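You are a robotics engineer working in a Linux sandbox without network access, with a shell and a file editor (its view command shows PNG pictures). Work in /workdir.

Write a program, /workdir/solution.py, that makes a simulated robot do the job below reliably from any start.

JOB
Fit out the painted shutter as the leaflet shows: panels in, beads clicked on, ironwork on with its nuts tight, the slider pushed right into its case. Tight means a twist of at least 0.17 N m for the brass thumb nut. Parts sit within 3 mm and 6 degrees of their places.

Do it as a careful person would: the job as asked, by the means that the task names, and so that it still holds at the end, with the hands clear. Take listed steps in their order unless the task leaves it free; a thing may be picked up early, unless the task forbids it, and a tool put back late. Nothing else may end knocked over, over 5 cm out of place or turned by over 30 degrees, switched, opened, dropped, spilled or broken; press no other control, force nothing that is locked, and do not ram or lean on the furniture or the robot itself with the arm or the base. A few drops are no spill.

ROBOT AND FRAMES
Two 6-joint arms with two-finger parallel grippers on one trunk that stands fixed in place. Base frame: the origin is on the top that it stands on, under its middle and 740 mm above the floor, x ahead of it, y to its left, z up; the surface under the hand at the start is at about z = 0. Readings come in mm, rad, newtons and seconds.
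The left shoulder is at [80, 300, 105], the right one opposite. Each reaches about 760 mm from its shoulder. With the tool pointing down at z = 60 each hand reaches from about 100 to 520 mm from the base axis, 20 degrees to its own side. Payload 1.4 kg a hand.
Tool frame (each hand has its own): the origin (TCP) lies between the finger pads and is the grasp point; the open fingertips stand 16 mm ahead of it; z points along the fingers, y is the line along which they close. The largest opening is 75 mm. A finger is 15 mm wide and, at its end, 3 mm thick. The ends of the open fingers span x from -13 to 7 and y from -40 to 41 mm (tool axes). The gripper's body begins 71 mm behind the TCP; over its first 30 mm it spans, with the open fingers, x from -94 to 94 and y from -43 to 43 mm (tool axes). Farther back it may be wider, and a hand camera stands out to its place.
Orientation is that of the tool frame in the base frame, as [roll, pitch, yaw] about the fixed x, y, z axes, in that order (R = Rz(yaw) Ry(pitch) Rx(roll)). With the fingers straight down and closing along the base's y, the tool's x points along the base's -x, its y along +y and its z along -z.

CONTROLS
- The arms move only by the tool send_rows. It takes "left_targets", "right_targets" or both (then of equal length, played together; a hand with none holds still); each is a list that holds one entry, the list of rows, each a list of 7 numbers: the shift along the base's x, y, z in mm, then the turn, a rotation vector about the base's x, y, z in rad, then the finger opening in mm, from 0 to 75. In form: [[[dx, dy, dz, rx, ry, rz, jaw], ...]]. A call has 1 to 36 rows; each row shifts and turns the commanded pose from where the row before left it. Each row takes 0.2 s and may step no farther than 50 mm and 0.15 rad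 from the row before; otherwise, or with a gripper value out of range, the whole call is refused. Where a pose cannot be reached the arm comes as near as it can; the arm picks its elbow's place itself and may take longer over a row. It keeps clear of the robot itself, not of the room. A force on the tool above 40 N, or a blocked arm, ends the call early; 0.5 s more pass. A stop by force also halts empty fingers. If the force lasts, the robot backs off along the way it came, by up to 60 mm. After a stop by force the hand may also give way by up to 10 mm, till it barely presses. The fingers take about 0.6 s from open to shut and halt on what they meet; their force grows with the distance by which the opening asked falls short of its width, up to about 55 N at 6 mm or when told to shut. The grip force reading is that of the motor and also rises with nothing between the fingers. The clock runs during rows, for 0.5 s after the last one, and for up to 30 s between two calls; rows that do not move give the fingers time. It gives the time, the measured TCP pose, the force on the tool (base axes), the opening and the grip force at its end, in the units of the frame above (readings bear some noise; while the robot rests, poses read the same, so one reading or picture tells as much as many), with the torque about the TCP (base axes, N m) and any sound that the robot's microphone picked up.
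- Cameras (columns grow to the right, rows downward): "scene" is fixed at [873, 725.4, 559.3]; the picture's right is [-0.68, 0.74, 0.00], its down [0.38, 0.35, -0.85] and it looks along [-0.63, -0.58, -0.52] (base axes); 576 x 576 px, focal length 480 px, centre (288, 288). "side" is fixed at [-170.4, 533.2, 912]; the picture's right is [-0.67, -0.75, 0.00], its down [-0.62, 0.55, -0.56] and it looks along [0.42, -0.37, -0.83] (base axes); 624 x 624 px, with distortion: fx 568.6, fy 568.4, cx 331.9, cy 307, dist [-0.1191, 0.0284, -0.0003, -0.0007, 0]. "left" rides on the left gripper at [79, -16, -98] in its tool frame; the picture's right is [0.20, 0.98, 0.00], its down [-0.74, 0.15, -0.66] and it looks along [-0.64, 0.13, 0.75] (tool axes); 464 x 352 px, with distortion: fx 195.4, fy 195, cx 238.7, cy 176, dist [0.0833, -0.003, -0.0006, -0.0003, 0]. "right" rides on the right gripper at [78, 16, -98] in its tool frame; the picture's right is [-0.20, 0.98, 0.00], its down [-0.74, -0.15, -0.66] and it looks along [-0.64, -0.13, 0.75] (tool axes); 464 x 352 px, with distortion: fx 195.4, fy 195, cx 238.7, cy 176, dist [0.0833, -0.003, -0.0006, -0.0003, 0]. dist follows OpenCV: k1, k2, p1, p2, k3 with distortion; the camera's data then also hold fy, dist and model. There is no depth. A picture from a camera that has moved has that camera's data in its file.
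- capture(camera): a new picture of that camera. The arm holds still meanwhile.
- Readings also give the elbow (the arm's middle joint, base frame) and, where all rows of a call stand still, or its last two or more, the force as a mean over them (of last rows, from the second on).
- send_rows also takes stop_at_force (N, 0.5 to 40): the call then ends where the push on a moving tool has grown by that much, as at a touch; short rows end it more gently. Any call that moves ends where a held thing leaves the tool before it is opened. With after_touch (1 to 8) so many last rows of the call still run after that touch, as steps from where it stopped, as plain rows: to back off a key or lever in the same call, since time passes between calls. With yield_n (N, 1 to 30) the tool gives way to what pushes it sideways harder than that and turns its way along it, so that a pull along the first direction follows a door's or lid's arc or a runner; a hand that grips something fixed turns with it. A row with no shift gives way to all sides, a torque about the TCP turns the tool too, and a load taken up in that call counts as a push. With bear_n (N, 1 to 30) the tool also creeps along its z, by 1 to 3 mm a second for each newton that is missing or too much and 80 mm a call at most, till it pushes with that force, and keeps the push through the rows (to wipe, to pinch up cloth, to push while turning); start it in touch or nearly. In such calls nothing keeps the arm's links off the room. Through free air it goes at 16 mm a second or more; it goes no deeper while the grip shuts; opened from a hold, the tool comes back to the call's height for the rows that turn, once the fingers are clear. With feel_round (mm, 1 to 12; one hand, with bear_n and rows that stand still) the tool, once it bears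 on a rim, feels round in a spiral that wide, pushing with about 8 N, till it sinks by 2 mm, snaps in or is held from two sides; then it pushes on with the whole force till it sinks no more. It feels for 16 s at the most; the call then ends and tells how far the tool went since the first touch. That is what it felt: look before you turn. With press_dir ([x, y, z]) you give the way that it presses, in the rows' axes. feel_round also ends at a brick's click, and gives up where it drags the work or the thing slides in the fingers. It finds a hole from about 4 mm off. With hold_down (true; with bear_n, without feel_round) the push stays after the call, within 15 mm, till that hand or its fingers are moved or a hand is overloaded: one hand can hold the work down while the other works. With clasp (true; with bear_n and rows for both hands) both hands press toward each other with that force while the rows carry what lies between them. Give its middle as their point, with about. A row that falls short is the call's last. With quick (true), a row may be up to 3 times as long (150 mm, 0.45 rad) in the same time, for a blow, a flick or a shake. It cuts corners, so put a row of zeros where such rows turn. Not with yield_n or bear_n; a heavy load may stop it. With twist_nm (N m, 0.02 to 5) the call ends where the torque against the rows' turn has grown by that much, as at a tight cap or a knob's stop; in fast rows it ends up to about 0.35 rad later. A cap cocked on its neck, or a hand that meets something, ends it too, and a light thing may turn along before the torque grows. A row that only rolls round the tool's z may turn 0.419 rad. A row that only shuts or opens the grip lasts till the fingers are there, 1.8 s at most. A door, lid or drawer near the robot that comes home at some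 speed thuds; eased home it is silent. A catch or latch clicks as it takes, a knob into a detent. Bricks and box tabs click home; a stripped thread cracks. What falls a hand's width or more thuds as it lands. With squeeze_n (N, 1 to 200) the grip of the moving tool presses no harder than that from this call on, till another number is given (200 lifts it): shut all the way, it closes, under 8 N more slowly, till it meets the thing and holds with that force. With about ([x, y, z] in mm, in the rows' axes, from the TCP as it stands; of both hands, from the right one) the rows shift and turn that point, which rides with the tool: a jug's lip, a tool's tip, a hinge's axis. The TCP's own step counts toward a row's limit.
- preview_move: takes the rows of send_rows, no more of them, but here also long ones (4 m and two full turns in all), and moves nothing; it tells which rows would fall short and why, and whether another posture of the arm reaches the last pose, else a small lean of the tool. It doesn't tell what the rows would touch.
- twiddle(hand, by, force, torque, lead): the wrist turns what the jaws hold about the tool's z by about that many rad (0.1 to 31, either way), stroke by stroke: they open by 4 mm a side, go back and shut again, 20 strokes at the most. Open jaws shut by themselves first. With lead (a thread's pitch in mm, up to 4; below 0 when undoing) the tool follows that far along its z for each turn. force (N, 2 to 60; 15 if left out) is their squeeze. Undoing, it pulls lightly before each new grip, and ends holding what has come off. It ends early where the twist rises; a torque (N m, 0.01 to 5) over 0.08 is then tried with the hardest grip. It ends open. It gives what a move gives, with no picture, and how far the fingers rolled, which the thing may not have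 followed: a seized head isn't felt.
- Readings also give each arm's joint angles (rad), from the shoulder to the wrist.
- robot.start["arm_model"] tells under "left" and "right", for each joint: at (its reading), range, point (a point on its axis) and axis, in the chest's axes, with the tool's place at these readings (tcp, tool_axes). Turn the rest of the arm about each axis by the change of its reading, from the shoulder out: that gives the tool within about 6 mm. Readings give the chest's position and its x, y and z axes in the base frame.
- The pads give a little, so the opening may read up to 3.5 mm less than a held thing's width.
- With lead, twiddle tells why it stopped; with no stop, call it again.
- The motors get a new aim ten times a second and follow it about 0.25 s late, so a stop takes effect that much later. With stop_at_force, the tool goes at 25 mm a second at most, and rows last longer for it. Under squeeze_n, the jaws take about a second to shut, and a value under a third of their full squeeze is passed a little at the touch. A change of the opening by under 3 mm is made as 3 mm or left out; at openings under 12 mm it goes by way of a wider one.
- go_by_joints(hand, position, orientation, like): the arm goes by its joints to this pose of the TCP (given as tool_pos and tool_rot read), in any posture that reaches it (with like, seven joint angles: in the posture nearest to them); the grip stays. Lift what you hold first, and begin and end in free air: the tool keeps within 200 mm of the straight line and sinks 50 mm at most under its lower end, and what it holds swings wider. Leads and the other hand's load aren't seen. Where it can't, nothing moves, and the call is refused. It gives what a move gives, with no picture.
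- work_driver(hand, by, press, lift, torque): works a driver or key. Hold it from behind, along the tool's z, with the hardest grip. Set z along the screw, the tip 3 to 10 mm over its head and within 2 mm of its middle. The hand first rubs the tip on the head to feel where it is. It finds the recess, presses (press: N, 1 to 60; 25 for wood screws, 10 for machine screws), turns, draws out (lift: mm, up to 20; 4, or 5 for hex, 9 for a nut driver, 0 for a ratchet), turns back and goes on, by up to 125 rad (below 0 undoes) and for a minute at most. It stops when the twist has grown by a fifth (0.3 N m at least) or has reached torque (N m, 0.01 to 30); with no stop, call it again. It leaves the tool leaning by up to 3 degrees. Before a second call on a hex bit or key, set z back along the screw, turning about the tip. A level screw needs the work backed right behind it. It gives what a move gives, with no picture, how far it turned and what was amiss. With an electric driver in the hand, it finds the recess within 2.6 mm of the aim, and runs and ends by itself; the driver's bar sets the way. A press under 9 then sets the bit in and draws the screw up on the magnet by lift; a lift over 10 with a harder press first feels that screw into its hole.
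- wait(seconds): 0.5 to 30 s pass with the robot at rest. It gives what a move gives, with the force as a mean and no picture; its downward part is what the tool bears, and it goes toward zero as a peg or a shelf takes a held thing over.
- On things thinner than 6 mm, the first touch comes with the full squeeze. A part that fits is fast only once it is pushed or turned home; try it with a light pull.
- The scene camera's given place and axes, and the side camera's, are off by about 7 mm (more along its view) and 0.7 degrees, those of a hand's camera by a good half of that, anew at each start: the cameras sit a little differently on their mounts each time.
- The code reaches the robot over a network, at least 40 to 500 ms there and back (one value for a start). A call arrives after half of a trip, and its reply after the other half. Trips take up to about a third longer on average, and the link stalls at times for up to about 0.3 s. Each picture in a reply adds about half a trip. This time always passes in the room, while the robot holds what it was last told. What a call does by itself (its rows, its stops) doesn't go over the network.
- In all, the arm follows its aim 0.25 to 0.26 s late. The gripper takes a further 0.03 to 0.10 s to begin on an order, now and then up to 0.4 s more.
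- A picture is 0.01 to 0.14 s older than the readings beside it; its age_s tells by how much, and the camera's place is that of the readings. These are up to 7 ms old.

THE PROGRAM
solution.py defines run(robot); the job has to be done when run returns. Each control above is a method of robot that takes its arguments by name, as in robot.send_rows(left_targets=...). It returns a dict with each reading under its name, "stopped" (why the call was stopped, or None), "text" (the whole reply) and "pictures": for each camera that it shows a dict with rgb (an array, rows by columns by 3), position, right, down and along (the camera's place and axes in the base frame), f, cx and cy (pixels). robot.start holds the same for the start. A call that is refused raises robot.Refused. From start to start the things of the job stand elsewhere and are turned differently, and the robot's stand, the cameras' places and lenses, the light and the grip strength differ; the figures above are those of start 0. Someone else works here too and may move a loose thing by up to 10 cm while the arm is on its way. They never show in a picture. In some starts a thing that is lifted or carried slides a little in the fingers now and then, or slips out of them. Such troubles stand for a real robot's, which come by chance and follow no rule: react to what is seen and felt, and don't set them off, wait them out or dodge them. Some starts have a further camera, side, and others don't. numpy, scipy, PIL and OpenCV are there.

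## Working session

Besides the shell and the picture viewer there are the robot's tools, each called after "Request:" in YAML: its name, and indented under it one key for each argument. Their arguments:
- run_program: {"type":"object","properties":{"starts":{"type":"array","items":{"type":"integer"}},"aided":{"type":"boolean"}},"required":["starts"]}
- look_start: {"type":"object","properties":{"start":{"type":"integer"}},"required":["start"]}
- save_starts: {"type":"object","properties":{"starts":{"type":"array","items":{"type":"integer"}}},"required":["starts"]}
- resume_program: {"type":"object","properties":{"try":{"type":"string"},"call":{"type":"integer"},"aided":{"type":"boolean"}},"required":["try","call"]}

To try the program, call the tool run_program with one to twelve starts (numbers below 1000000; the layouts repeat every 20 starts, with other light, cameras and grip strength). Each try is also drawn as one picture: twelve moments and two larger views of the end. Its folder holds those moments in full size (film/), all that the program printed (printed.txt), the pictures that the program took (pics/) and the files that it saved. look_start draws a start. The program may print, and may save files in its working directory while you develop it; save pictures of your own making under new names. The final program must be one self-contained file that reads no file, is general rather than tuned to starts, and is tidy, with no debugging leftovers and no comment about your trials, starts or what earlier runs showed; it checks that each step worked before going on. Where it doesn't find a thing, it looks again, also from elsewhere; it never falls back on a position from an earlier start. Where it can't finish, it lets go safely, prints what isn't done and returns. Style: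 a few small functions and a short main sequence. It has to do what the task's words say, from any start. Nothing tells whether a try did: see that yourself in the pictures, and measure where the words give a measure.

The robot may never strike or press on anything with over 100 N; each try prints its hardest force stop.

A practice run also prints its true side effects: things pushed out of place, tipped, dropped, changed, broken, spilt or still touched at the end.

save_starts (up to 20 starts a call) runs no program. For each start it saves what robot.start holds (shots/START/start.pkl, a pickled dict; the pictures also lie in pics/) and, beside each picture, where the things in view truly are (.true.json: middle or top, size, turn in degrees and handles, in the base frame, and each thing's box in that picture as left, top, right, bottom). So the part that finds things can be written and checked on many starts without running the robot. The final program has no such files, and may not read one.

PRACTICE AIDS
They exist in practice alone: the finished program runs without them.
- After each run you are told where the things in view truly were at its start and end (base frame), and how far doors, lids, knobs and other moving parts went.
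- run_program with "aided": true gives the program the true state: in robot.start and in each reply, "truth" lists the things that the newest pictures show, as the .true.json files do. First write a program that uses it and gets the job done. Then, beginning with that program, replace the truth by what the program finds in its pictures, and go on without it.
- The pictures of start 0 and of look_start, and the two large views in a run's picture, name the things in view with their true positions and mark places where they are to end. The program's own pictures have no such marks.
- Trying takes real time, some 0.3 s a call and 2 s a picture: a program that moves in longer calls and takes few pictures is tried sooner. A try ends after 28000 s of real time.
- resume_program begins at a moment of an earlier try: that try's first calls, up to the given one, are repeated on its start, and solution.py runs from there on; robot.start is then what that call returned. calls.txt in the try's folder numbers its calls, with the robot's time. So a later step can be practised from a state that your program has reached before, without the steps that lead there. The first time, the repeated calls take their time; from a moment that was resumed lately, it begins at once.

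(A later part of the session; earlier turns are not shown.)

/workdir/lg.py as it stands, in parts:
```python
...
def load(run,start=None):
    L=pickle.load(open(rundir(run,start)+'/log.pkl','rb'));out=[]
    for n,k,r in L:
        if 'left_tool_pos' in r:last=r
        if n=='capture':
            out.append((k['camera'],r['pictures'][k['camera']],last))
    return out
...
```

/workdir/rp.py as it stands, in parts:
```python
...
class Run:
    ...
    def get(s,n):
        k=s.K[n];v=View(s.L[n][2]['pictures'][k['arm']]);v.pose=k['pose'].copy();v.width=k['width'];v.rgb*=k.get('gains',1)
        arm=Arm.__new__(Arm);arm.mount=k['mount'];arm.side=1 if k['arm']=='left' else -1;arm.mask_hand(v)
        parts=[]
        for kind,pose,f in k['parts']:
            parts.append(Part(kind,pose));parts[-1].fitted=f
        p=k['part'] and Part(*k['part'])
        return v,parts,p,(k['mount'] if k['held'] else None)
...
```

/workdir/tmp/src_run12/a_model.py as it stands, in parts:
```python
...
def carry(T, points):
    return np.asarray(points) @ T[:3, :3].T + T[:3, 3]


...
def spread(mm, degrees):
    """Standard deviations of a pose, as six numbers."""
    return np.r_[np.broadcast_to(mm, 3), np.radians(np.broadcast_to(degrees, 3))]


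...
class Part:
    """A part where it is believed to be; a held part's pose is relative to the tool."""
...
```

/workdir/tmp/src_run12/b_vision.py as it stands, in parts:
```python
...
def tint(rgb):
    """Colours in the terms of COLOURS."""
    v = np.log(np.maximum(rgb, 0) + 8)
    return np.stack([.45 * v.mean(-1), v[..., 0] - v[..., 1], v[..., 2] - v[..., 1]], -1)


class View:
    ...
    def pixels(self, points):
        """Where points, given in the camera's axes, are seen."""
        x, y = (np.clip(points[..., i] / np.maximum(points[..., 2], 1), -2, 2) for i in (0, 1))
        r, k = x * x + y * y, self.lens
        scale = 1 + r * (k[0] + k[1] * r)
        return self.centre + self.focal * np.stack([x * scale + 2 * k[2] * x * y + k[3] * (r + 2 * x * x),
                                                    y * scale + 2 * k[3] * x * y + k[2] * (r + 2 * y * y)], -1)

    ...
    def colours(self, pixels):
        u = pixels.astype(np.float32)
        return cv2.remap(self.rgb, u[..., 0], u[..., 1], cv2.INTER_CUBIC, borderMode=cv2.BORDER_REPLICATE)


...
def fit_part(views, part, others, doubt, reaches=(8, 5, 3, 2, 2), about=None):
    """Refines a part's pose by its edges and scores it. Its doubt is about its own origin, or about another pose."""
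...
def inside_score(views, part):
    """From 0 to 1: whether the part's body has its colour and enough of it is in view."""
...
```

```bash
cd /workdir && python - <<'E'
import pickle,re,collections
P=pickle.load(open('tmp/prev.pkl','rb'))
print(type(P),len(P),[type(x) for x in P[0]])
c=collections.Counter()
for p in P:
    for t in p:
        if isinstance(t,str) and len(t)>8:
            for l in t.split('\n'): c[re.sub(r'-?[\d.]+','#',l)[:230]]+=1
for k,v in c.most_common(14):print(v,k)
E
python rp.py 12 14 526,528,539 160
```

```text
<class 'tuple'> 6 [<class 'numpy.ndarray'>, <class 'numpy.ndarray'>, <class 'numpy.ndarray'>, <class 'numpy.ndarray'>, <class 'numpy.ndarray'>, <class 'numpy.ndarray'>, <class 'numpy.ndarray'>, <class 'numpy.ndarray'>, <class 'numpy.ndarray'>, <class 'numpy.ndarray'>, <class 'numpy.ndarray'>, <class 'numpy.ndarray'>, <class 'numpy.ndarray'>, <class 'numpy.ndarray'>, <class 'numpy.ndarray'>, <class 'numpy.ndarray'>, <class 'numpy.ndarray'>, <class 'numpy.ndarray'>, <class 'numpy.ndarray'>, <class 'numpy.ndarray'>, <class 'numpy.ndarray'>, <class 'numpy.ndarray'>, <class 'numpy.ndarray'>, <class 'numpy.ndarray'>, <class 'numpy.ndarray'>, <class 'numpy.ndarray'>, <class 'numpy.ndarray'>, <class 'numpy.ndarray'>, <class 'numpy.ndarray'>, <class 'numpy.ndarray'>, <class 'numpy.ndarray'>, <class 'numpy.ndarray'>, <class 'numpy.ndarray'>, <class 'numpy.ndarray'>, <class 'numpy.ndarray'>, <class 'numpy.ndarray'>, <class 'numpy.ndarray'>, <class 'numpy.ndarray'>, <class 'numpy.ndarray'>, <class 'numpy.ndarray'>, <class 'numpy.ndarray'>, <class 'numpy.ndarray'>, <class 'numpy.ndarray'>, <class 'numpy.ndarray'>, <class 'numpy.ndarray'>, <class 'numpy.ndarray'>, <class 'numpy.ndarray'>, <class 'numpy.ndarray'>, <class 'numpy.ndarray'>, <class 'numpy.ndarray'>,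 <class 'numpy.ndarray'>, <class 'numpy.ndarray'>, <class 'numpy.ndarray'>, <class 'numpy.ndarray'>, <class 'numpy.ndarray'>, <class 'numpy.ndarray'>, <class 'numpy.ndarray'>, <class 'numpy.ndarray'>, <class 'numpy.ndarray'>, <class 'numpy.ndarray'>, <class 'numpy.ndarray'>, <class 'numpy.ndarray'>, <class 'numpy.ndarray'>, <class 'numpy.ndarray'>, <class 'numpy.ndarray'>, <class 'numpy.ndarray'>, <class 'numpy.ndarray'>, <class 'numpy.ndarray'>, <class 'numpy.ndarray'>, <class 'numpy.ndarray'>, <class 'numpy.ndarray'>, <class 'numpy.ndarray'>, <class 'numpy.ndarray'>, <class 'numpy.ndarray'>, <class 'numpy.ndarray'>, <class 'numpy.ndarray'>, <class 'numpy.ndarray'>, <class 'numpy.ndarray'>, <class 'numpy.ndarray'>, <class 'numpy.ndarray'>, <class 'numpy.ndarray'>, <class 'numpy.ndarray'>, <class 'numpy.ndarray'>, <class 'numpy.ndarray'>, <class 'numpy.ndarray'>, <class 'numpy.ndarray'>, <class 'numpy.ndarray'>, <class 'numpy.ndarray'>, <class 'numpy.ndarray'>, <class 'numpy.ndarray'>, <class 'numpy.ndarray'>, <class 'numpy.ndarray'>, <class 'numpy.ndarray'>, <class 'numpy.ndarray'>, <class 'numpy.ndarray'>, <class 'numpy.ndarray'>, <class 'numpy.ndarray'>, <class 'numpy.ndarray'>, <class 'numpy.ndarray'>, <class 'numpy.ndarray'>, <class 'numpy.ndarray'>, <class 'numpy.ndarray'>, <class 'numpy.ndarray'>, <class 'numpy.ndarray'>, <class 'numpy.ndarray'>, <class 'numpy.ndarray'>, <class 'numpy.ndarray'>, <class 'numpy.ndarray'>, <class 'numpy.ndarray'>, <class 'numpy.ndarray'>, <class 'numpy.ndarray'>, <class 'numpy.ndarray'>, <class 'numpy.ndarray'>, <class 'numpy.ndarray'>, <class 'numpy.ndarray'>, <class 'numpy.ndarray'>, <class 'numpy.ndarray'>, <class 'numpy.ndarray'>, <class 'numpy.ndarray'>, <class 'numpy.ndarray'>, <class 'numpy.ndarray'>, <class 'numpy.ndarray'>,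 <class 'numpy.ndarray'>, <class 'numpy.ndarray'>, <class 'numpy.ndarray'>, <class 'numpy.ndarray'>, <class 'numpy.ndarray'>, <class 'numpy.ndarray'>, <class 'numpy.ndarray'>, <class 'numpy.ndarray'>, <class 'numpy.ndarray'>, <class 'numpy.ndarray'>, <class 'numpy.ndarray'>, <class 'numpy.ndarray'>, <class 'numpy.ndarray'>, <class 'numpy.ndarray'>, <class 'numpy.ndarray'>, <class 'numpy.ndarray'>, <class 'numpy.ndarray'>, <class 'numpy.ndarray'>, <class 'numpy.ndarray'>, <class 'numpy.ndarray'>, <class 'numpy.ndarray'>, <class 'numpy.ndarray'>, <class 'numpy.ndarray'>, <class 'numpy.ndarray'>, <class 'numpy.ndarray'>, <class 'numpy.ndarray'>, <class 'numpy.ndarray'>, <class 'numpy.ndarray'>, <class 'numpy.ndarray'>, <class 'numpy.ndarray'>, <class 'numpy.ndarray'>, <class 'numpy.ndarray'>, <class 'numpy.ndarray'>, <class 'numpy.ndarray'>, <class 'numpy.ndarray'>, <class 'numpy.ndarray'>, <class 'numpy.ndarray'>, <class 'numpy.ndarray'>, <class 'numpy.ndarray'>, <class 'numpy.ndarray'>, <class 'numpy.ndarray'>, <class 'numpy.ndarray'>, <class 'numpy.ndarray'>, <class 'numpy.ndarray'>, <class 'numpy.ndarray'>, <class 'numpy.ndarray'>, <class 'numpy.ndarray'>, <class 'numpy.ndarray'>, <class 'numpy.ndarray'>, <class 'numpy.ndarray'>, <class 'numpy.ndarray'>, <class 'numpy.ndarray'>, <class 'numpy.ndarray'>, <class 'numpy.ndarray'>, <class 'numpy.ndarray'>, <class 'numpy.ndarray'>, <class 'numpy.ndarray'>, <class 'numpy.ndarray'>, <class 'numpy.ndarray'>, <class 'numpy.ndarray'>, <class 'numpy.ndarray'>, <class 'numpy.ndarray'>, <class 'numpy.ndarray'>, <class 'numpy.ndarray'>, <class 'numpy.ndarray'>, <class 'numpy.ndarray'>, <class 'numpy.ndarray'>, <class 'numpy.ndarray'>, <class 'numpy.ndarray'>, <class 'numpy.ndarray'>, <class 'numpy.ndarray'>, <class 'numpy.ndarray'>,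 <class 'numpy.ndarray'>, <class 'numpy.ndarray'>, <class 'numpy.ndarray'>, <class 'numpy.ndarray'>, <class 'numpy.ndarray'>, <class 'numpy.ndarray'>, <class 'numpy.ndarray'>, <class 'numpy.ndarray'>, <class 'numpy.ndarray'>, <class 'numpy.ndarray'>, <class 'numpy.ndarray'>, <class 'numpy.ndarray'>, <class 'numpy.ndarray'>, <class 'numpy.ndarray'>, <class 'numpy.ndarray'>, <class 'numpy.ndarray'>, <class 'numpy.ndarray'>, <class 'numpy.ndarray'>, <class 'numpy.ndarray'>, <class 'numpy.ndarray'>, <class 'numpy.ndarray'>, <class 'numpy.ndarray'>, <class 'numpy.ndarray'>, <class 'numpy.ndarray'>, <class 'numpy.ndarray'>, <class 'numpy.ndarray'>, <class 'numpy.ndarray'>, <class 'numpy.ndarray'>, <class 'numpy.ndarray'>, <class 'numpy.ndarray'>, <class 'numpy.ndarray'>, <class 'numpy.ndarray'>, <class 'numpy.ndarray'>, <class 'numpy.ndarray'>, <class 'numpy.ndarray'>, <class 'numpy.ndarray'>, <class 'numpy.ndarray'>, <class 'numpy.ndarray'>, <class 'numpy.ndarray'>, <class 'numpy.ndarray'>, <class 'numpy.ndarray'>, <class 'numpy.ndarray'>, <class 'numpy.ndarray'>, <class 'numpy.ndarray'>, <class 'numpy.ndarray'>, <class 'numpy.ndarray'>, <class 'numpy.ndarray'>, <class 'numpy.ndarray'>, <class 'numpy.ndarray'>, <class 'numpy.ndarray'>, <class 'numpy.ndarray'>, <class 'numpy.ndarray'>, <class 'numpy.ndarray'>, <class 'numpy.ndarray'>, <class 'numpy.ndarray'>, <class 'numpy.ndarray'>, <class 'numpy.ndarray'>, <class 'numpy.ndarray'>, <class 'numpy.ndarray'>, <class 'numpy.ndarray'>, <class 'numpy.ndarray'>, <class 'numpy.ndarray'>, <class 'numpy.ndarray'>, <class 'numpy.ndarray'>, <class 'numpy.ndarray'>, <class 'numpy.ndarray'>, <class 'numpy.ndarray'>, <class 'numpy.ndarray'>, <class 'numpy.ndarray'>, <class 'numpy.ndarray'>, <class 'numpy.ndarray'>, <class 'numpy.ndarray'>,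 <class 'numpy.ndarray'>, <class 'numpy.ndarray'>, <class 'numpy.ndarray'>, <class 'numpy.ndarray'>, <class 'numpy.ndarray'>, <class 'numpy.ndarray'>, <class 'numpy.ndarray'>, <class 'numpy.ndarray'>, <class 'numpy.ndarray'>, <class 'numpy.ndarray'>, <class 'numpy.ndarray'>, <class 'numpy.ndarray'>, <class 'numpy.ndarray'>, <class 'numpy.ndarray'>, <class 'numpy.ndarray'>, <class 'numpy.ndarray'>, <class 'numpy.ndarray'>, <class 'numpy.ndarray'>, <class 'numpy.ndarray'>, <class 'numpy.ndarray'>, <class 'numpy.ndarray'>, <class 'numpy.ndarray'>, <class 'numpy.ndarray'>, <class 'numpy.ndarray'>, <class 'numpy.ndarray'>, <class 'numpy.ndarray'>, <class 'numpy.ndarray'>, <class 'numpy.ndarray'>, <class 'numpy.ndarray'>, <class 'numpy.ndarray'>, <class 'numpy.ndarray'>, <class 'numpy.ndarray'>, <class 'numpy.ndarray'>, <class 'numpy.ndarray'>, <class 'numpy.ndarray'>, <class 'numpy.ndarray'>, <class 'numpy.ndarray'>, <class 'numpy.ndarray'>, <class 'numpy.ndarray'>, <class 'numpy.ndarray'>, <class 'numpy.ndarray'>, <class 'numpy.ndarray'>, <class 'numpy.ndarray'>, <class 'numpy.ndarray'>, <class 'numpy.ndarray'>, <class 'numpy.ndarray'>, <class 'numpy.ndarray'>, <class 'numpy.ndarray'>, <class 'numpy.ndarray'>, <class 'numpy.ndarray'>, <class 'numpy.ndarray'>, <class 'numpy.ndarray'>, <class 'numpy.ndarray'>, <class 'numpy.ndarray'>, <class 'numpy.ndarray'>, <class 'numpy.ndarray'>, <class 'numpy.ndarray'>, <class 'numpy.ndarray'>, <class 'numpy.ndarray'>, <class 'numpy.ndarray'>, <class 'numpy.ndarray'>, <class 'numpy.ndarray'>, <class 'numpy.ndarray'>, <class 'numpy.ndarray'>, <class 'numpy.ndarray'>, <class 'numpy.ndarray'>, <class 'numpy.ndarray'>, <class 'numpy.ndarray'>, <class 'numpy.ndarray'>, <class 'numpy.ndarray'>, <class 'numpy.ndarray'>, <class 'numpy.ndarray'>,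 <class 'numpy.ndarray'>, <class 'numpy.ndarray'>, <class 'numpy.ndarray'>, <class 'numpy.ndarray'>, <class 'numpy.ndarray'>, <class 'numpy.ndarray'>, <class 'numpy.ndarray'>, <class 'numpy.ndarray'>, <class 'numpy.ndarray'>, <class 'numpy.ndarray'>, <class 'numpy.ndarray'>, <class 'numpy.ndarray'>, <class 'numpy.ndarray'>, <class 'numpy.ndarray'>, <class 'numpy.ndarray'>, <class 'numpy.ndarray'>, <class 'numpy.ndarray'>, <class 'numpy.ndarray'>, <class 'numpy.ndarray'>, <class 'numpy.ndarray'>, <class 'numpy.ndarray'>, <class 'numpy.ndarray'>, <class 'numpy.ndarray'>, <class 'numpy.ndarray'>, <class 'numpy.ndarray'>, <class 'numpy.ndarray'>, <class 'numpy.ndarray'>, <class 'numpy.ndarray'>, <class 'numpy.ndarray'>, <class 'numpy.ndarray'>, <class 'numpy.ndarray'>, <class 'numpy.ndarray'>, <class 'numpy.ndarray'>, <class 'numpy.ndarray'>, <class 'numpy.ndarray'>, <class 'numpy.ndarray'>, <class 'numpy.ndarray'>, <class 'numpy.ndarray'>, <class 'numpy.ndarray'>, <class 'numpy.ndarray'>, <class 'numpy.ndarray'>, <class 'numpy.ndarray'>, <class 'numpy.ndarray'>, <class 'numpy.ndarray'>, <class 'numpy.ndarray'>, <class 'numpy.ndarray'>, <class 'numpy.ndarray'>, <class 'numpy.ndarray'>, <class 'numpy.ndarray'>, <class 'numpy.ndarray'>, <class 'numpy.ndarray'>, <class 'numpy.ndarray'>, <class 'numpy.ndarray'>, <class 'numpy.ndarray'>, <class 'numpy.ndarray'>, <class 'numpy.ndarray'>, <class 'numpy.ndarray'>, <class 'numpy.ndarray'>, <class 'numpy.ndarray'>, <class 'numpy.ndarray'>, <class 'numpy.ndarray'>, <class 'numpy.ndarray'>, <class 'numpy.ndarray'>, <class 'numpy.ndarray'>, <class 'numpy.ndarray'>, <class 'numpy.ndarray'>, <class 'numpy.ndarray'>, <class 'numpy.ndarray'>, <class 'numpy.ndarray'>, <class 'numpy.ndarray'>, <class 'numpy.ndarray'>, <class 'numpy.ndarray'>,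 <class 'numpy.ndarray'>, <class 'numpy.ndarray'>, <class 'numpy.ndarray'>, <class 'numpy.ndarray'>, <class 'numpy.ndarray'>, <class 'numpy.ndarray'>, <class 'numpy.ndarray'>, <class 'numpy.ndarray'>, <class 'numpy.ndarray'>, <class 'numpy.ndarray'>, <class 'numpy.ndarray'>, <class 'numpy.ndarray'>, <class 'numpy.ndarray'>, <class 'numpy.ndarray'>, <class 'numpy.ndarray'>, <class 'numpy.ndarray'>, <class 'numpy.ndarray'>, <class 'numpy.ndarray'>, <class 'numpy.ndarray'>, <class 'numpy.ndarray'>, <class 'numpy.ndarray'>, <class 'numpy.ndarray'>, <class 'numpy.ndarray'>, <class 'numpy.ndarray'>, <class 'numpy.ndarray'>, <class 'numpy.ndarray'>, <class 'numpy.ndarray'>, <class 'numpy.ndarray'>, <class 'numpy.ndarray'>, <class 'numpy.ndarray'>, <class 'numpy.ndarray'>, <class 'numpy.ndarray'>, <class 'numpy.ndarray'>, <class 'numpy.ndarray'>, <class 'numpy.ndarray'>, <class 'numpy.ndarray'>, <class 'numpy.ndarray'>, <class 'numpy.ndarray'>, <class 'numpy.ndarray'>, <class 'numpy.ndarray'>, <class 'numpy.ndarray'>, <class 'numpy.ndarray'>, <class 'numpy.ndarray'>, <class 'numpy.ndarray'>, <class 'numpy.ndarray'>, <class 'numpy.ndarray'>, <class 'numpy.ndarray'>, <class 'numpy.ndarray'>, <class 'numpy.ndarray'>, <class 'numpy.ndarray'>, <class 'numpy.ndarray'>, <class 'numpy.ndarray'>, <class 'numpy.ndarray'>, <class 'numpy.ndarray'>, <class 'numpy.ndarray'>, <class 'numpy.ndarray'>, <class 'numpy.ndarray'>, <class 'numpy.ndarray'>, <class 'numpy.ndarray'>, <class 'numpy.ndarray'>, <class 'numpy.ndarray'>, <class 'numpy.ndarray'>, <class 'numpy.ndarray'>, <class 'numpy.ndarray'>, <class 'numpy.ndarray'>, <class 'numpy.ndarray'>, <class 'numpy.ndarray'>, <class 'numpy.ndarray'>, <class 'numpy.ndarray'>, <class 'numpy.ndarray'>, <class 'numpy.ndarray'>, <class 'numpy.ndarray'>,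 <class 'numpy.ndarray'>, <class 'numpy.ndarray'>, <class 'numpy.ndarray'>, <class 'numpy.ndarray'>, <class 'numpy.ndarray'>, <class 'numpy.ndarray'>, <class 'numpy.ndarray'>, <class 'numpy.ndarray'>, <class 'numpy.ndarray'>, <class 'numpy.ndarray'>, <class 'numpy.ndarray'>, <class 'numpy.ndarray'>, <class 'numpy.ndarray'>, <class 'numpy.ndarray'>, <class 'numpy.ndarray'>, <class 'numpy.ndarray'>, <class 'numpy.ndarray'>, <class 'numpy.ndarray'>, <class 'numpy.ndarray'>, <class 'numpy.ndarray'>, <class 'numpy.ndarray'>, <class 'numpy.ndarray'>, <class 'numpy.ndarray'>, <class 'numpy.ndarray'>, <class 'numpy.ndarray'>, <class 'numpy.ndarray'>, <class 'numpy.ndarray'>, <class 'numpy.ndarray'>, <class 'numpy.ndarray'>, <class 'numpy.ndarray'>, <class 'numpy.ndarray'>, <class 'numpy.ndarray'>, <class 'numpy.ndarray'>, <class 'numpy.ndarray'>, <class 'numpy.ndarray'>, <class 'numpy.ndarray'>, <class 'numpy.ndarray'>, <class 'numpy.ndarray'>, <class 'numpy.ndarray'>, <class 'numpy.ndarray'>, <class 'numpy.ndarray'>, <class 'numpy.ndarray'>, <class 'numpy.ndarray'>, <class 'numpy.ndarray'>, <class 'numpy.ndarray'>, <class 'numpy.ndarray'>, <class 'numpy.ndarray'>, <class 'numpy.ndarray'>, <class 'numpy.ndarray'>, <class 'numpy.ndarray'>, <class 'numpy.ndarray'>, <class 'numpy.ndarray'>, <class 'numpy.ndarray'>, <class 'numpy.ndarray'>, <class 'numpy.ndarray'>, <class 'numpy.ndarray'>, <class 'numpy.ndarray'>, <class 'numpy.ndarray'>, <class 'numpy.ndarray'>, <class 'numpy.ndarray'>, <class 'numpy.ndarray'>, <class 'numpy.ndarray'>, <class 'numpy.ndarray'>, <class 'numpy.ndarray'>, <class 'numpy.ndarray'>, <class 'numpy.ndarray'>, <class 'numpy.ndarray'>, <class 'numpy.ndarray'>, <class 'numpy.ndarray'>, <class 'numpy.ndarray'>, <class 'numpy.ndarray'>, <class 'numpy.ndarray'>,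 <class 'numpy.ndarray'>, <class 'numpy.ndarray'>, <class 'numpy.ndarray'>, <class 'numpy.ndarray'>, <class 'numpy.ndarray'>, <class 'numpy.ndarray'>, <class 'numpy.ndarray'>, <class 'numpy.ndarray'>, <class 'numpy.ndarray'>, <class 'numpy.ndarray'>, <class 'numpy.ndarray'>, <class 'numpy.ndarray'>, <class 'numpy.ndarray'>, <class 'numpy.ndarray'>, <class 'numpy.ndarray'>, <class 'numpy.ndarray'>, <class 'numpy.ndarray'>, <class 'numpy.ndarray'>, <class 'numpy.ndarray'>, <class 'numpy.ndarray'>, <class 'numpy.ndarray'>, <class 'numpy.ndarray'>, <class 'numpy.ndarray'>, <class 'numpy.ndarray'>, <class 'numpy.ndarray'>, <class 'numpy.ndarray'>, <class 'numpy.ndarray'>, <class 'numpy.ndarray'>, <class 'numpy.ndarray'>, <class 'numpy.ndarray'>, <class 'numpy.ndarray'>, <class 'numpy.ndarray'>, <class 'numpy.ndarray'>, <class 'numpy.ndarray'>, <class 'numpy.ndarray'>, <class 'numpy.ndarray'>, <class 'numpy.ndarray'>, <class 'numpy.ndarray'>, <class 'numpy.ndarray'>, <class 'numpy.ndarray'>, <class 'numpy.ndarray'>, <class 'numpy.ndarray'>, <class 'numpy.ndarray'>, <class 'numpy.ndarray'>, <class 'numpy.ndarray'>, <class< truncated 96013 characters >ay'>, <class 'numpy.ndarray'>, <class 'numpy.ndarray'>, <class 'numpy.ndarray'>, <class 'numpy.ndarray'>, <class 'numpy.ndarray'>, <class 'numpy.ndarray'>, <class 'numpy.ndarray'>, <class 'numpy.ndarray'>, <class 'numpy.ndarray'>, <class 'numpy.ndarray'>, <class 'numpy.ndarray'>, <class 'numpy.ndarray'>, <class 'numpy.ndarray'>, <class 'numpy.ndarray'>, <class 'numpy.ndarray'>, <class 'numpy.ndarray'>, <class 'numpy.ndarray'>, <class 'numpy.ndarray'>, <class 'numpy.ndarray'>, <class 'numpy.ndarray'>, <class 'numpy.ndarray'>, <class 'numpy.ndarray'>, <class 'numpy.ndarray'>, <class 'numpy.ndarray'>, <class 'numpy.ndarray'>, <class 'numpy.ndarray'>,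 <class 'numpy.ndarray'>, <class 'numpy.ndarray'>, <class 'numpy.ndarray'>, <class 'numpy.ndarray'>, <class 'numpy.ndarray'>, <class 'numpy.ndarray'>, <class 'numpy.ndarray'>, <class 'numpy.ndarray'>, <class 'numpy.ndarray'>, <class 'numpy.ndarray'>, <class 'numpy.ndarray'>, <class 'numpy.ndarray'>, <class 'numpy.ndarray'>, <class 'numpy.ndarray'>, <class 'numpy.ndarray'>, <class 'numpy.ndarray'>, <class 'numpy.ndarray'>, <class 'numpy.ndarray'>, <class 'numpy.ndarray'>, <class 'numpy.ndarray'>, <class 'numpy.ndarray'>, <class 'numpy.ndarray'>, <class 'numpy.ndarray'>, <class 'numpy.ndarray'>, <class 'numpy.ndarray'>, <class 'numpy.ndarray'>, <class 'numpy.ndarray'>, <class 'numpy.ndarray'>, <class 'numpy.ndarray'>, <class 'numpy.ndarray'>, <class 'numpy.ndarray'>, <class 'numpy.ndarray'>, <class 'numpy.ndarray'>, <class 'numpy.ndarray'>, <class 'numpy.ndarray'>, <class 'numpy.ndarray'>, <class 'numpy.ndarray'>, <class 'numpy.ndarray'>, <class 'numpy.ndarray'>, <class 'numpy.ndarray'>, <class 'numpy.ndarray'>, <class 'numpy.ndarray'>, <class 'numpy.ndarray'>, <class 'numpy.ndarray'>, <class 'numpy.ndarray'>, <class 'numpy.ndarray'>, <class 'numpy.ndarray'>, <class 'numpy.ndarray'>, <class 'numpy.ndarray'>, <class 'numpy.ndarray'>, <class 'numpy.ndarray'>, <class 'numpy.ndarray'>, <class 'numpy.ndarray'>, <class 'numpy.ndarray'>, <class 'numpy.ndarray'>, <class 'numpy.ndarray'>, <class 'numpy.ndarray'>, <class 'numpy.ndarray'>, <class 'numpy.ndarray'>, <class 'numpy.ndarray'>, <class 'numpy.ndarray'>, <class 'numpy.ndarray'>, <class 'numpy.ndarray'>, <class 'numpy.ndarray'>, <class 'numpy.ndarray'>, <class 'numpy.ndarray'>, <class 'numpy.ndarray'>, <class 'numpy.ndarray'>, <class 'numpy.ndarray'>, <class 'numpy.ndarray'>, <class 'numpy.ndarray'>, <class 'numpy.ndarray'>,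 <class 'numpy.ndarray'>, <class 'numpy.ndarray'>, <class 'numpy.ndarray'>, <class 'numpy.ndarray'>, <class 'numpy.ndarray'>, <class 'numpy.ndarray'>, <class 'numpy.ndarray'>, <class 'numpy.ndarray'>, <class 'numpy.ndarray'>, <class 'numpy.ndarray'>, <class 'numpy.ndarray'>, <class 'numpy.ndarray'>, <class 'numpy.ndarray'>, <class 'numpy.ndarray'>, <class 'numpy.ndarray'>, <class 'numpy.ndarray'>, <class 'numpy.ndarray'>, <class 'numpy.ndarray'>, <class 'numpy.ndarray'>, <class 'numpy.ndarray'>, <class 'numpy.ndarray'>, <class 'numpy.ndarray'>, <class 'numpy.ndarray'>, <class 'numpy.ndarray'>, <class 'numpy.ndarray'>, <class 'numpy.ndarray'>, <class 'numpy.ndarray'>, <class 'numpy.ndarray'>, <class 'numpy.ndarray'>, <class 'numpy.ndarray'>, <class 'numpy.ndarray'>, <class 'numpy.ndarray'>, <class 'numpy.ndarray'>, <class 'numpy.ndarray'>, <class 'numpy.ndarray'>, <class 'numpy.ndarray'>, <class 'numpy.ndarray'>, <class 'numpy.ndarray'>, <class 'numpy.ndarray'>, <class 'numpy.ndarray'>, <class 'numpy.ndarray'>, <class 'numpy.ndarray'>, <class 'numpy.ndarray'>, <class 'numpy.ndarray'>, <class 'numpy.ndarray'>, <class 'numpy.ndarray'>, <class 'numpy.ndarray'>, <class 'numpy.ndarray'>, <class 'numpy.ndarray'>, <class 'numpy.ndarray'>, <class 'numpy.ndarray'>, <class 'numpy.ndarray'>, <class 'numpy.ndarray'>, <class 'numpy.ndarray'>, <class 'numpy.ndarray'>, <class 'numpy.ndarray'>, <class 'numpy.ndarray'>, <class 'numpy.ndarray'>, <class 'numpy.ndarray'>, <class 'numpy.ndarray'>, <class 'numpy.ndarray'>, <class 'numpy.ndarray'>, <class 'numpy.ndarray'>, <class 'numpy.ndarray'>, <class 'numpy.ndarray'>, <class 'numpy.ndarray'>, <class 'numpy.ndarray'>, <class 'numpy.ndarray'>, <class 'numpy.ndarray'>, <class 'numpy.ndarray'>, <class 'numpy.ndarray'>, <class 'numpy.ndarray'>,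 <class 'numpy.ndarray'>, <class 'numpy.ndarray'>, <class 'numpy.ndarray'>, <class 'numpy.ndarray'>, <class 'numpy.ndarray'>, <class 'numpy.ndarray'>, <class 'numpy.ndarray'>, <class 'numpy.ndarray'>, <class 'numpy.ndarray'>, <class 'numpy.ndarray'>, <class 'numpy.ndarray'>, <class 'numpy.ndarray'>, <class 'numpy.ndarray'>, <class 'numpy.ndarray'>, <class 'numpy.ndarray'>, <class 'numpy.ndarray'>, <class 'numpy.ndarray'>, <class 'numpy.ndarray'>, <class 'numpy.ndarray'>, <class 'numpy.ndarray'>, <class 'numpy.ndarray'>, <class 'numpy.ndarray'>, <class 'numpy.ndarray'>, <class 'numpy.ndarray'>, <class 'numpy.ndarray'>, <class 'numpy.ndarray'>, <class 'numpy.ndarray'>, <class 'numpy.ndarray'>, <class 'numpy.ndarray'>, <class 'numpy.ndarray'>, <class 'numpy.ndarray'>, <class 'numpy.ndarray'>, <class 'numpy.ndarray'>, <class 'numpy.ndarray'>, <class 'numpy.ndarray'>, <class 'numpy.ndarray'>, <class 'numpy.ndarray'>, <class 'numpy.ndarray'>, <class 'numpy.ndarray'>, <class 'numpy.ndarray'>, <class 'numpy.ndarray'>, <class 'numpy.ndarray'>, <class 'numpy.ndarray'>, <class 'numpy.ndarray'>, <class 'numpy.ndarray'>, <class 'numpy.ndarray'>, <class 'numpy.ndarray'>, <class 'numpy.ndarray'>, <class 'numpy.ndarray'>, <class 'numpy.ndarray'>, <class 'numpy.ndarray'>, <class 'numpy.ndarray'>, <class 'numpy.ndarray'>, <class 'numpy.ndarray'>, <class 'numpy.ndarray'>, <class 'numpy.ndarray'>, <class 'numpy.ndarray'>, <class 'numpy.ndarray'>, <class 'numpy.ndarray'>, <class 'numpy.ndarray'>, <class 'numpy.ndarray'>, <class 'numpy.ndarray'>, <class 'numpy.ndarray'>, <class 'numpy.ndarray'>, <class 'numpy.ndarray'>, <class 'numpy.ndarray'>, <class 'numpy.ndarray'>, <class 'numpy.ndarray'>, <class 'numpy.ndarray'>, <class 'numpy.ndarray'>, <class 'numpy.ndarray'>, <class 'numpy.ndarray'>,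 <class 'numpy.ndarray'>, <class 'numpy.ndarray'>, <class 'numpy.ndarray'>, <class 'numpy.ndarray'>, <class 'numpy.ndarray'>, <class 'numpy.ndarray'>, <class 'numpy.ndarray'>, <class 'numpy.ndarray'>, <class 'numpy.ndarray'>, <class 'numpy.ndarray'>, <class 'numpy.ndarray'>, <class 'numpy.ndarray'>, <class 'numpy.ndarray'>, <class 'numpy.ndarray'>, <class 'numpy.ndarray'>, <class 'numpy.ndarray'>, <class 'numpy.ndarray'>, <class 'numpy.ndarray'>, <class 'numpy.ndarray'>, <class 'numpy.ndarray'>, <class 'numpy.ndarray'>, <class 'numpy.ndarray'>, <class 'numpy.ndarray'>, <class 'numpy.ndarray'>, <class 'numpy.ndarray'>, <class 'numpy.ndarray'>, <class 'numpy.ndarray'>, <class 'numpy.ndarray'>, <class 'numpy.ndarray'>, <class 'numpy.ndarray'>, <class 'numpy.ndarray'>, <class 'numpy.ndarray'>, <class 'numpy.ndarray'>, <class 'numpy.ndarray'>, <class 'numpy.ndarray'>, <class 'numpy.ndarray'>, <class 'numpy.ndarray'>, <class 'numpy.ndarray'>, <class 'numpy.ndarray'>, <class 'numpy.ndarray'>, <class 'numpy.ndarray'>, <class 'numpy.ndarray'>, <class 'numpy.ndarray'>, <class 'numpy.ndarray'>, <class 'numpy.ndarray'>, <class 'numpy.ndarray'>, <class 'numpy.ndarray'>, <class 'numpy.ndarray'>, <class 'numpy.ndarray'>, <class 'numpy.ndarray'>, <class 'numpy.ndarray'>, <class 'numpy.ndarray'>, <class 'numpy.ndarray'>, <class 'numpy.ndarray'>, <class 'numpy.ndarray'>, <class 'numpy.ndarray'>, <class 'numpy.ndarray'>, <class 'numpy.ndarray'>, <class 'numpy.ndarray'>, <class 'numpy.ndarray'>, <class 'numpy.ndarray'>, <class 'numpy.ndarray'>, <class 'numpy.ndarray'>, <class 'numpy.ndarray'>, <class 'numpy.ndarray'>, <class 'numpy.ndarray'>, <class 'numpy.ndarray'>, <class 'numpy.ndarray'>, <class 'numpy.ndarray'>, <class 'numpy.ndarray'>, <class 'numpy.ndarray'>, <class 'numpy.ndarray'>,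 <class 'numpy.ndarray'>, <class 'numpy.ndarray'>, <class 'numpy.ndarray'>, <class 'numpy.ndarray'>, <class 'numpy.ndarray'>, <class 'numpy.ndarray'>, <class 'numpy.ndarray'>, <class 'numpy.ndarray'>, <class 'numpy.ndarray'>, <class 'numpy.ndarray'>, <class 'numpy.ndarray'>, <class 'numpy.ndarray'>, <class 'numpy.ndarray'>, <class 'numpy.ndarray'>, <class 'numpy.ndarray'>, <class 'numpy.ndarray'>, <class 'numpy.ndarray'>, <class 'numpy.ndarray'>, <class 'numpy.ndarray'>, <class 'numpy.ndarray'>, <class 'numpy.ndarray'>, <class 'numpy.ndarray'>, <class 'numpy.ndarray'>, <class 'numpy.ndarray'>, <class 'numpy.ndarray'>, <class 'numpy.ndarray'>, <class 'numpy.ndarray'>, <class 'numpy.ndarray'>, <class 'numpy.ndarray'>, <class 'numpy.ndarray'>, <class 'numpy.ndarray'>, <class 'numpy.ndarray'>, <class 'numpy.ndarray'>, <class 'numpy.ndarray'>, <class 'numpy.ndarray'>, <class 'numpy.ndarray'>, <class 'numpy.ndarray'>, <class 'numpy.ndarray'>, <class 'numpy.ndarray'>, <class 'numpy.ndarray'>, <class 'numpy.ndarray'>, <class 'numpy.ndarray'>, <class 'numpy.ndarray'>, <class 'numpy.ndarray'>, <class 'numpy.ndarray'>, <class 'numpy.ndarray'>, <class 'numpy.ndarray'>, <class 'numpy.ndarray'>, <class 'numpy.ndarray'>, <class 'numpy.ndarray'>, <class 'numpy.ndarray'>, <class 'numpy.ndarray'>, <class 'numpy.ndarray'>, <class 'numpy.ndarray'>, <class 'numpy.ndarray'>, <class 'numpy.ndarray'>, <class 'numpy.ndarray'>, <class 'numpy.ndarray'>, <class 'numpy.ndarray'>, <class 'numpy.ndarray'>, <class 'numpy.ndarray'>, <class 'numpy.ndarray'>, <class 'numpy.ndarray'>, <class 'numpy.ndarray'>, <class 'numpy.ndarray'>, <class 'numpy.ndarray'>, <class 'numpy.ndarray'>, <class 'numpy.ndarray'>, <class 'numpy.ndarray'>, <class 'numpy.ndarray'>, <class 'numpy.ndarray'>, <class 'numpy.ndarray'>,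 <class 'numpy.ndarray'>, <class 'numpy.ndarray'>, <class 'numpy.ndarray'>, <class 'numpy.ndarray'>, <class 'numpy.ndarray'>, <class 'numpy.ndarray'>, <class 'numpy.ndarray'>, <class 'numpy.ndarray'>, <class 'numpy.ndarray'>, <class 'numpy.ndarray'>, <class 'numpy.ndarray'>, <class 'numpy.ndarray'>, <class 'numpy.ndarray'>, <class 'numpy.ndarray'>, <class 'numpy.ndarray'>, <class 'numpy.ndarray'>, <class 'numpy.ndarray'>, <class 'numpy.ndarray'>, <class 'numpy.ndarray'>, <class 'numpy.ndarray'>, <class 'numpy.ndarray'>, <class 'numpy.ndarray'>, <class 'numpy.ndarray'>, <class 'numpy.ndarray'>, <class 'numpy.ndarray'>, <class 'numpy.ndarray'>, <class 'numpy.ndarray'>, <class 'numpy.ndarray'>, <class 'numpy.ndarray'>, <class 'numpy.ndarray'>, <class 'numpy.ndarray'>, <class 'numpy.ndarray'>, <class 'numpy.ndarray'>, <class 'numpy.ndarray'>, <class 'numpy.ndarray'>, <class 'numpy.ndarray'>, <class 'numpy.ndarray'>, <class 'numpy.ndarray'>, <class 'numpy.ndarray'>, <class 'numpy.ndarray'>, <class 'numpy.ndarray'>, <class 'numpy.ndarray'>, <class 'numpy.ndarray'>, <class 'numpy.ndarray'>, <class 'numpy.ndarray'>, <class 'numpy.ndarray'>, <class 'numpy.ndarray'>, <class 'numpy.ndarray'>, <class 'numpy.ndarray'>, <class 'numpy.ndarray'>, <class 'numpy.ndarray'>, <class 'numpy.ndarray'>, <class 'numpy.ndarray'>, <class 'numpy.ndarray'>, <class 'numpy.ndarray'>, <class 'numpy.ndarray'>, <class 'numpy.ndarray'>, <class 'numpy.ndarray'>, <class 'numpy.ndarray'>, <class 'numpy.ndarray'>, <class 'numpy.ndarray'>, <class 'numpy.ndarray'>, <class 'numpy.ndarray'>, <class 'numpy.ndarray'>, <class 'numpy.ndarray'>, <class 'numpy.ndarray'>, <class 'numpy.ndarray'>, <class 'numpy.ndarray'>, <class 'numpy.ndarray'>, <class 'numpy.ndarray'>, <class 'numpy.ndarray'>, <class 'numpy.ndarray'>,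 <class 'numpy.ndarray'>, <class 'numpy.ndarray'>, <class 'numpy.ndarray'>, <class 'numpy.ndarray'>, <class 'numpy.ndarray'>, <class 'numpy.ndarray'>, <class 'numpy.ndarray'>, <class 'numpy.ndarray'>, <class 'numpy.ndarray'>, <class 'numpy.ndarray'>, <class 'numpy.ndarray'>, <class 'numpy.ndarray'>, <class 'numpy.ndarray'>, <class 'numpy.ndarray'>, <class 'numpy.ndarray'>, <class 'numpy.ndarray'>, <class 'numpy.ndarray'>, <class 'numpy.ndarray'>, <class 'numpy.ndarray'>, <class 'numpy.ndarray'>, <class 'numpy.ndarray'>, <class 'numpy.ndarray'>, <class 'numpy.ndarray'>, <class 'numpy.ndarray'>, <class 'numpy.ndarray'>, <class 'numpy.ndarray'>, <class 'numpy.ndarray'>, <class 'numpy.ndarray'>, <class 'numpy.ndarray'>, <class 'numpy.ndarray'>, <class 'numpy.ndarray'>, <class 'numpy.ndarray'>, <class 'numpy.ndarray'>, <class 'numpy.ndarray'>, <class 'numpy.ndarray'>, <class 'numpy.ndarray'>, <class 'numpy.ndarray'>, <class 'numpy.ndarray'>, <class 'numpy.ndarray'>, <class 'numpy.ndarray'>, <class 'numpy.ndarray'>, <class 'numpy.ndarray'>, <class 'numpy.ndarray'>, <class 'numpy.ndarray'>, <class 'numpy.ndarray'>, <class 'numpy.ndarray'>, <class 'numpy.ndarray'>, <class 'numpy.ndarray'>, <class 'numpy.ndarray'>, <class 'numpy.ndarray'>, <class 'numpy.ndarray'>, <class 'numpy.ndarray'>, <class 'numpy.ndarray'>, <class 'numpy.ndarray'>, <class 'numpy.ndarray'>, <class 'numpy.ndarray'>, <class 'numpy.ndarray'>, <class 'numpy.ndarray'>, <class 'numpy.ndarray'>, <class 'numpy.ndarray'>, <class 'numpy.ndarray'>, <class 'numpy.ndarray'>, <class 'numpy.ndarray'>, <class 'numpy.ndarray'>, <class 'numpy.ndarray'>, <class 'numpy.ndarray'>, <class 'numpy.ndarray'>, <class 'numpy.ndarray'>, <class 'numpy.ndarray'>, <class 'numpy.ndarray'>, <class 'numpy.ndarray'>, <class 'numpy.ndarray'>,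 <class 'numpy.ndarray'>, <class 'numpy.ndarray'>, <class 'numpy.ndarray'>, <class 'numpy.ndarray'>, <class 'numpy.ndarray'>, <class 'numpy.ndarray'>, <class 'numpy.ndarray'>]
2968 every row is in reach
502 right hand would fall short: row # (row #: the arm would meet the robot's body; short by # mm and # rad; no clear posture reaches the last pose from here)
499 left hand would fall short: row # (row #: the arm would meet the robot's body; short by # mm and # rad; no clear posture reaches the last pose from here)
488 right hand would fall short: row # (row #: the arm would meet the robot's body; short by # mm and # rad; no clear posture reaches the last pose from here; it does with the tool turned by [#, #, #] rad about the base axes)
467 left hand would fall short: row # (row #: the arm would meet the robot's body; short by # mm and # rad; no clear posture reaches the last pose from here; it does with the tool turned by [#, #, #] rad about the base axes)
31 left hand would fall short: row # (row #: the arm would meet the robot's body; short by # mm and # rad; another posture of the arm reaches the last pose)
20 right hand would fall short: row # (row #: the arm would meet the robot's body; short by # mm and # rad; another posture of the arm reaches the last pose)
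1 left hand would fall short: row # (row #: joint # at its end (# is at the shoulder); short by # mm and # rad; no clear posture reaches the last pose from here; it does with the tool turned by [#, #, #] rad about the base axes)
1 right hand would fall short: row # (row #: joint # at its end (# is at the shoulder); short by # mm and # rad; no clear posture reaches the last pose from here; it does with the tool turned by [#, #, #] rad about the base axes)
```

View /workdir/v/a.png

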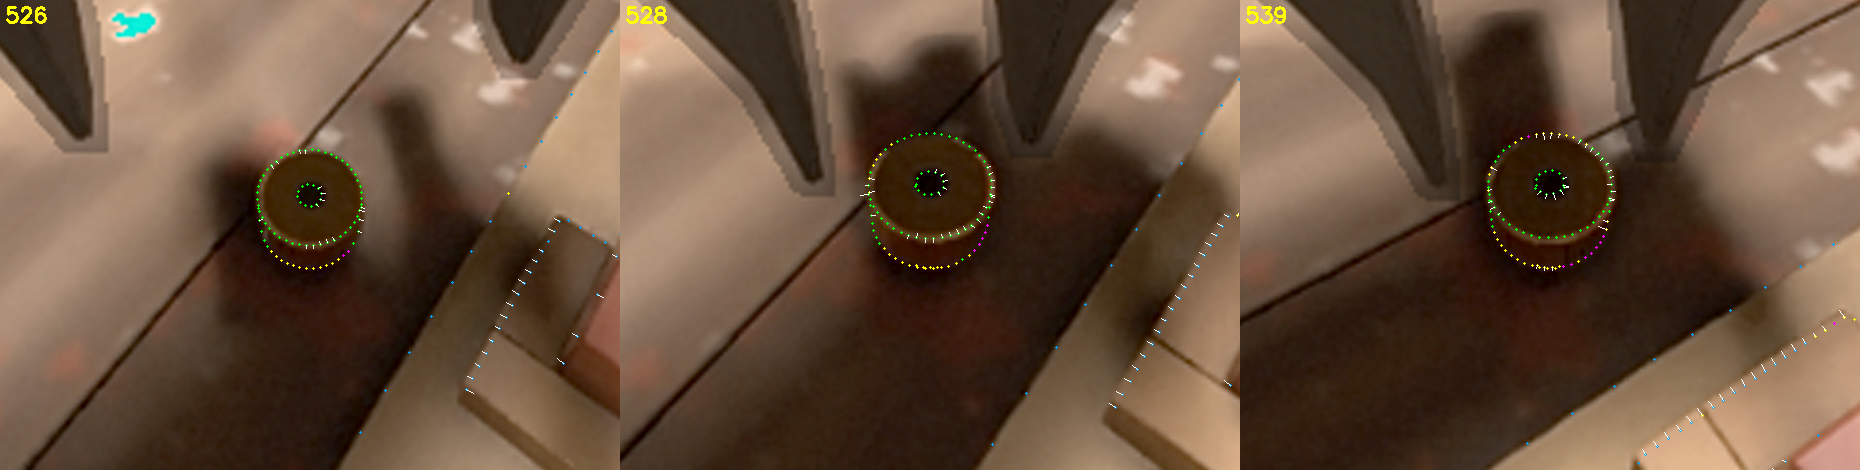

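```bash
cd /workdir && cat > t46.py <<'E'
from rp import *
for run,st,ns in ((12,14,(526,528,539,548)),(12,38,(404,414))):
    r=Run(run,st)
    for n in ns:
        v,parts,p,_=r.get(n)
        q=fit_part([v],Part(p.kind,p.pose),parts,spread(.3,.3),(2,2))
        c=v.colours(v.pixels(carry(inv(v.pose)@p.pose,[[7,0,18],[-7,0,18],[0,7,18]]))[None])[0]
        print(st,n,'edge %.2f inside %.2f'%(q.score,inside_score([v],q)),c.mean(0),(tint(c).mean(0)*100).round(),r.K[n]['gains'])
E
python t46.py; python rp.py 12 38 404,414,408 300
```

```text
14 526 edge 0.61 inside 0.65 [29.5 14.1  1.5] [135.  53. -85.] [1.2 1.2 1.2]
14 528 edge 0.48 inside 0.33 [23.7 10.1  0.9] [128.  56. -71.] [1.2 1.2 1.2]
14 539 edge 0.37 inside 0.13 [20.   7.6  0.2] [123.  58. -63.] [1.2 1.2 1.2]
14 548 edge 0.55 inside 0.47 [26.1 11.4  1.4] [131.  56. -71.] [1.2 1.2 1.2]
38 404 edge 0.20 inside 1.00 [28.6 26.5 24.4] [159.   6.  -7.] [1.2 1.2 1.1]
38 414 edge 0.21 inside 1.00 [37.3 34.6 32.2] [168.   6.  -6.] [1.2 1.2 1.1]Traceback (most recent call last):
  File "/workdir/rp.py", line 34, in <module>
    if len(sys.argv)>3: show(r,[int(a) for a in sys.argv[3].split(',')],w=int(sys.argv[4]) if len(sys.argv)>4 else None)
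                        ~~~~^^^^^^^^^^^^^^^^^^^^^^^^^^^^^^^^^^^^^^^^^^^^^^^^^^^^^^^^^^^^^^^^^^^^^^^^^^^^^^^^^^^^^^^^^^^^
  File "/workdir/rp.py", line 31, in show
    lg.sheet([detail(*r.get(n),**k) for n in ns],path,cols=cols,labels=ns)
                      ~~~~~^^^
  File "/workdir/rp.py", line 6, in get
    k=s.K[n];v=View(s.L[n][2]['pictures'][k['arm']]);v.pose=k['pose'].copy();v.width=k['width'];v.rgb*=k.get('gains',1)
      ~~~^^^
KeyError: 408
```

View /workdir/v/a.png

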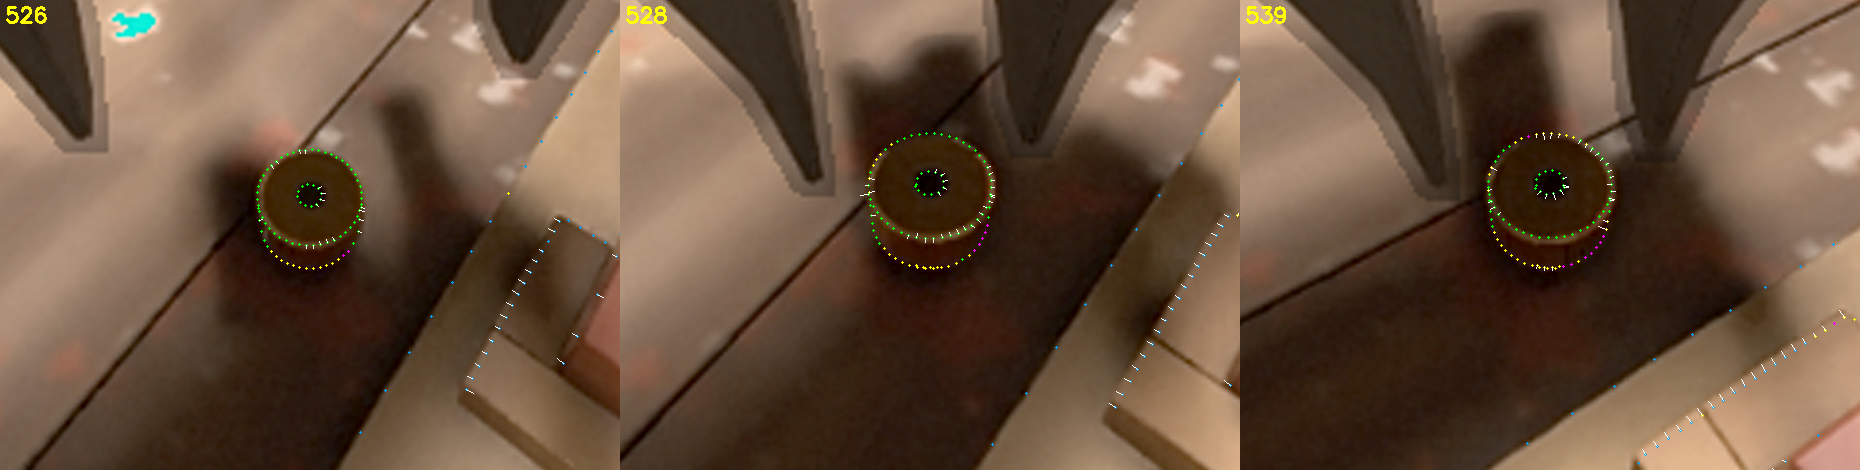

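```bash
cd /workdir && python rp.py 12 38 404,414,425 300
```

```text
(no output)
```

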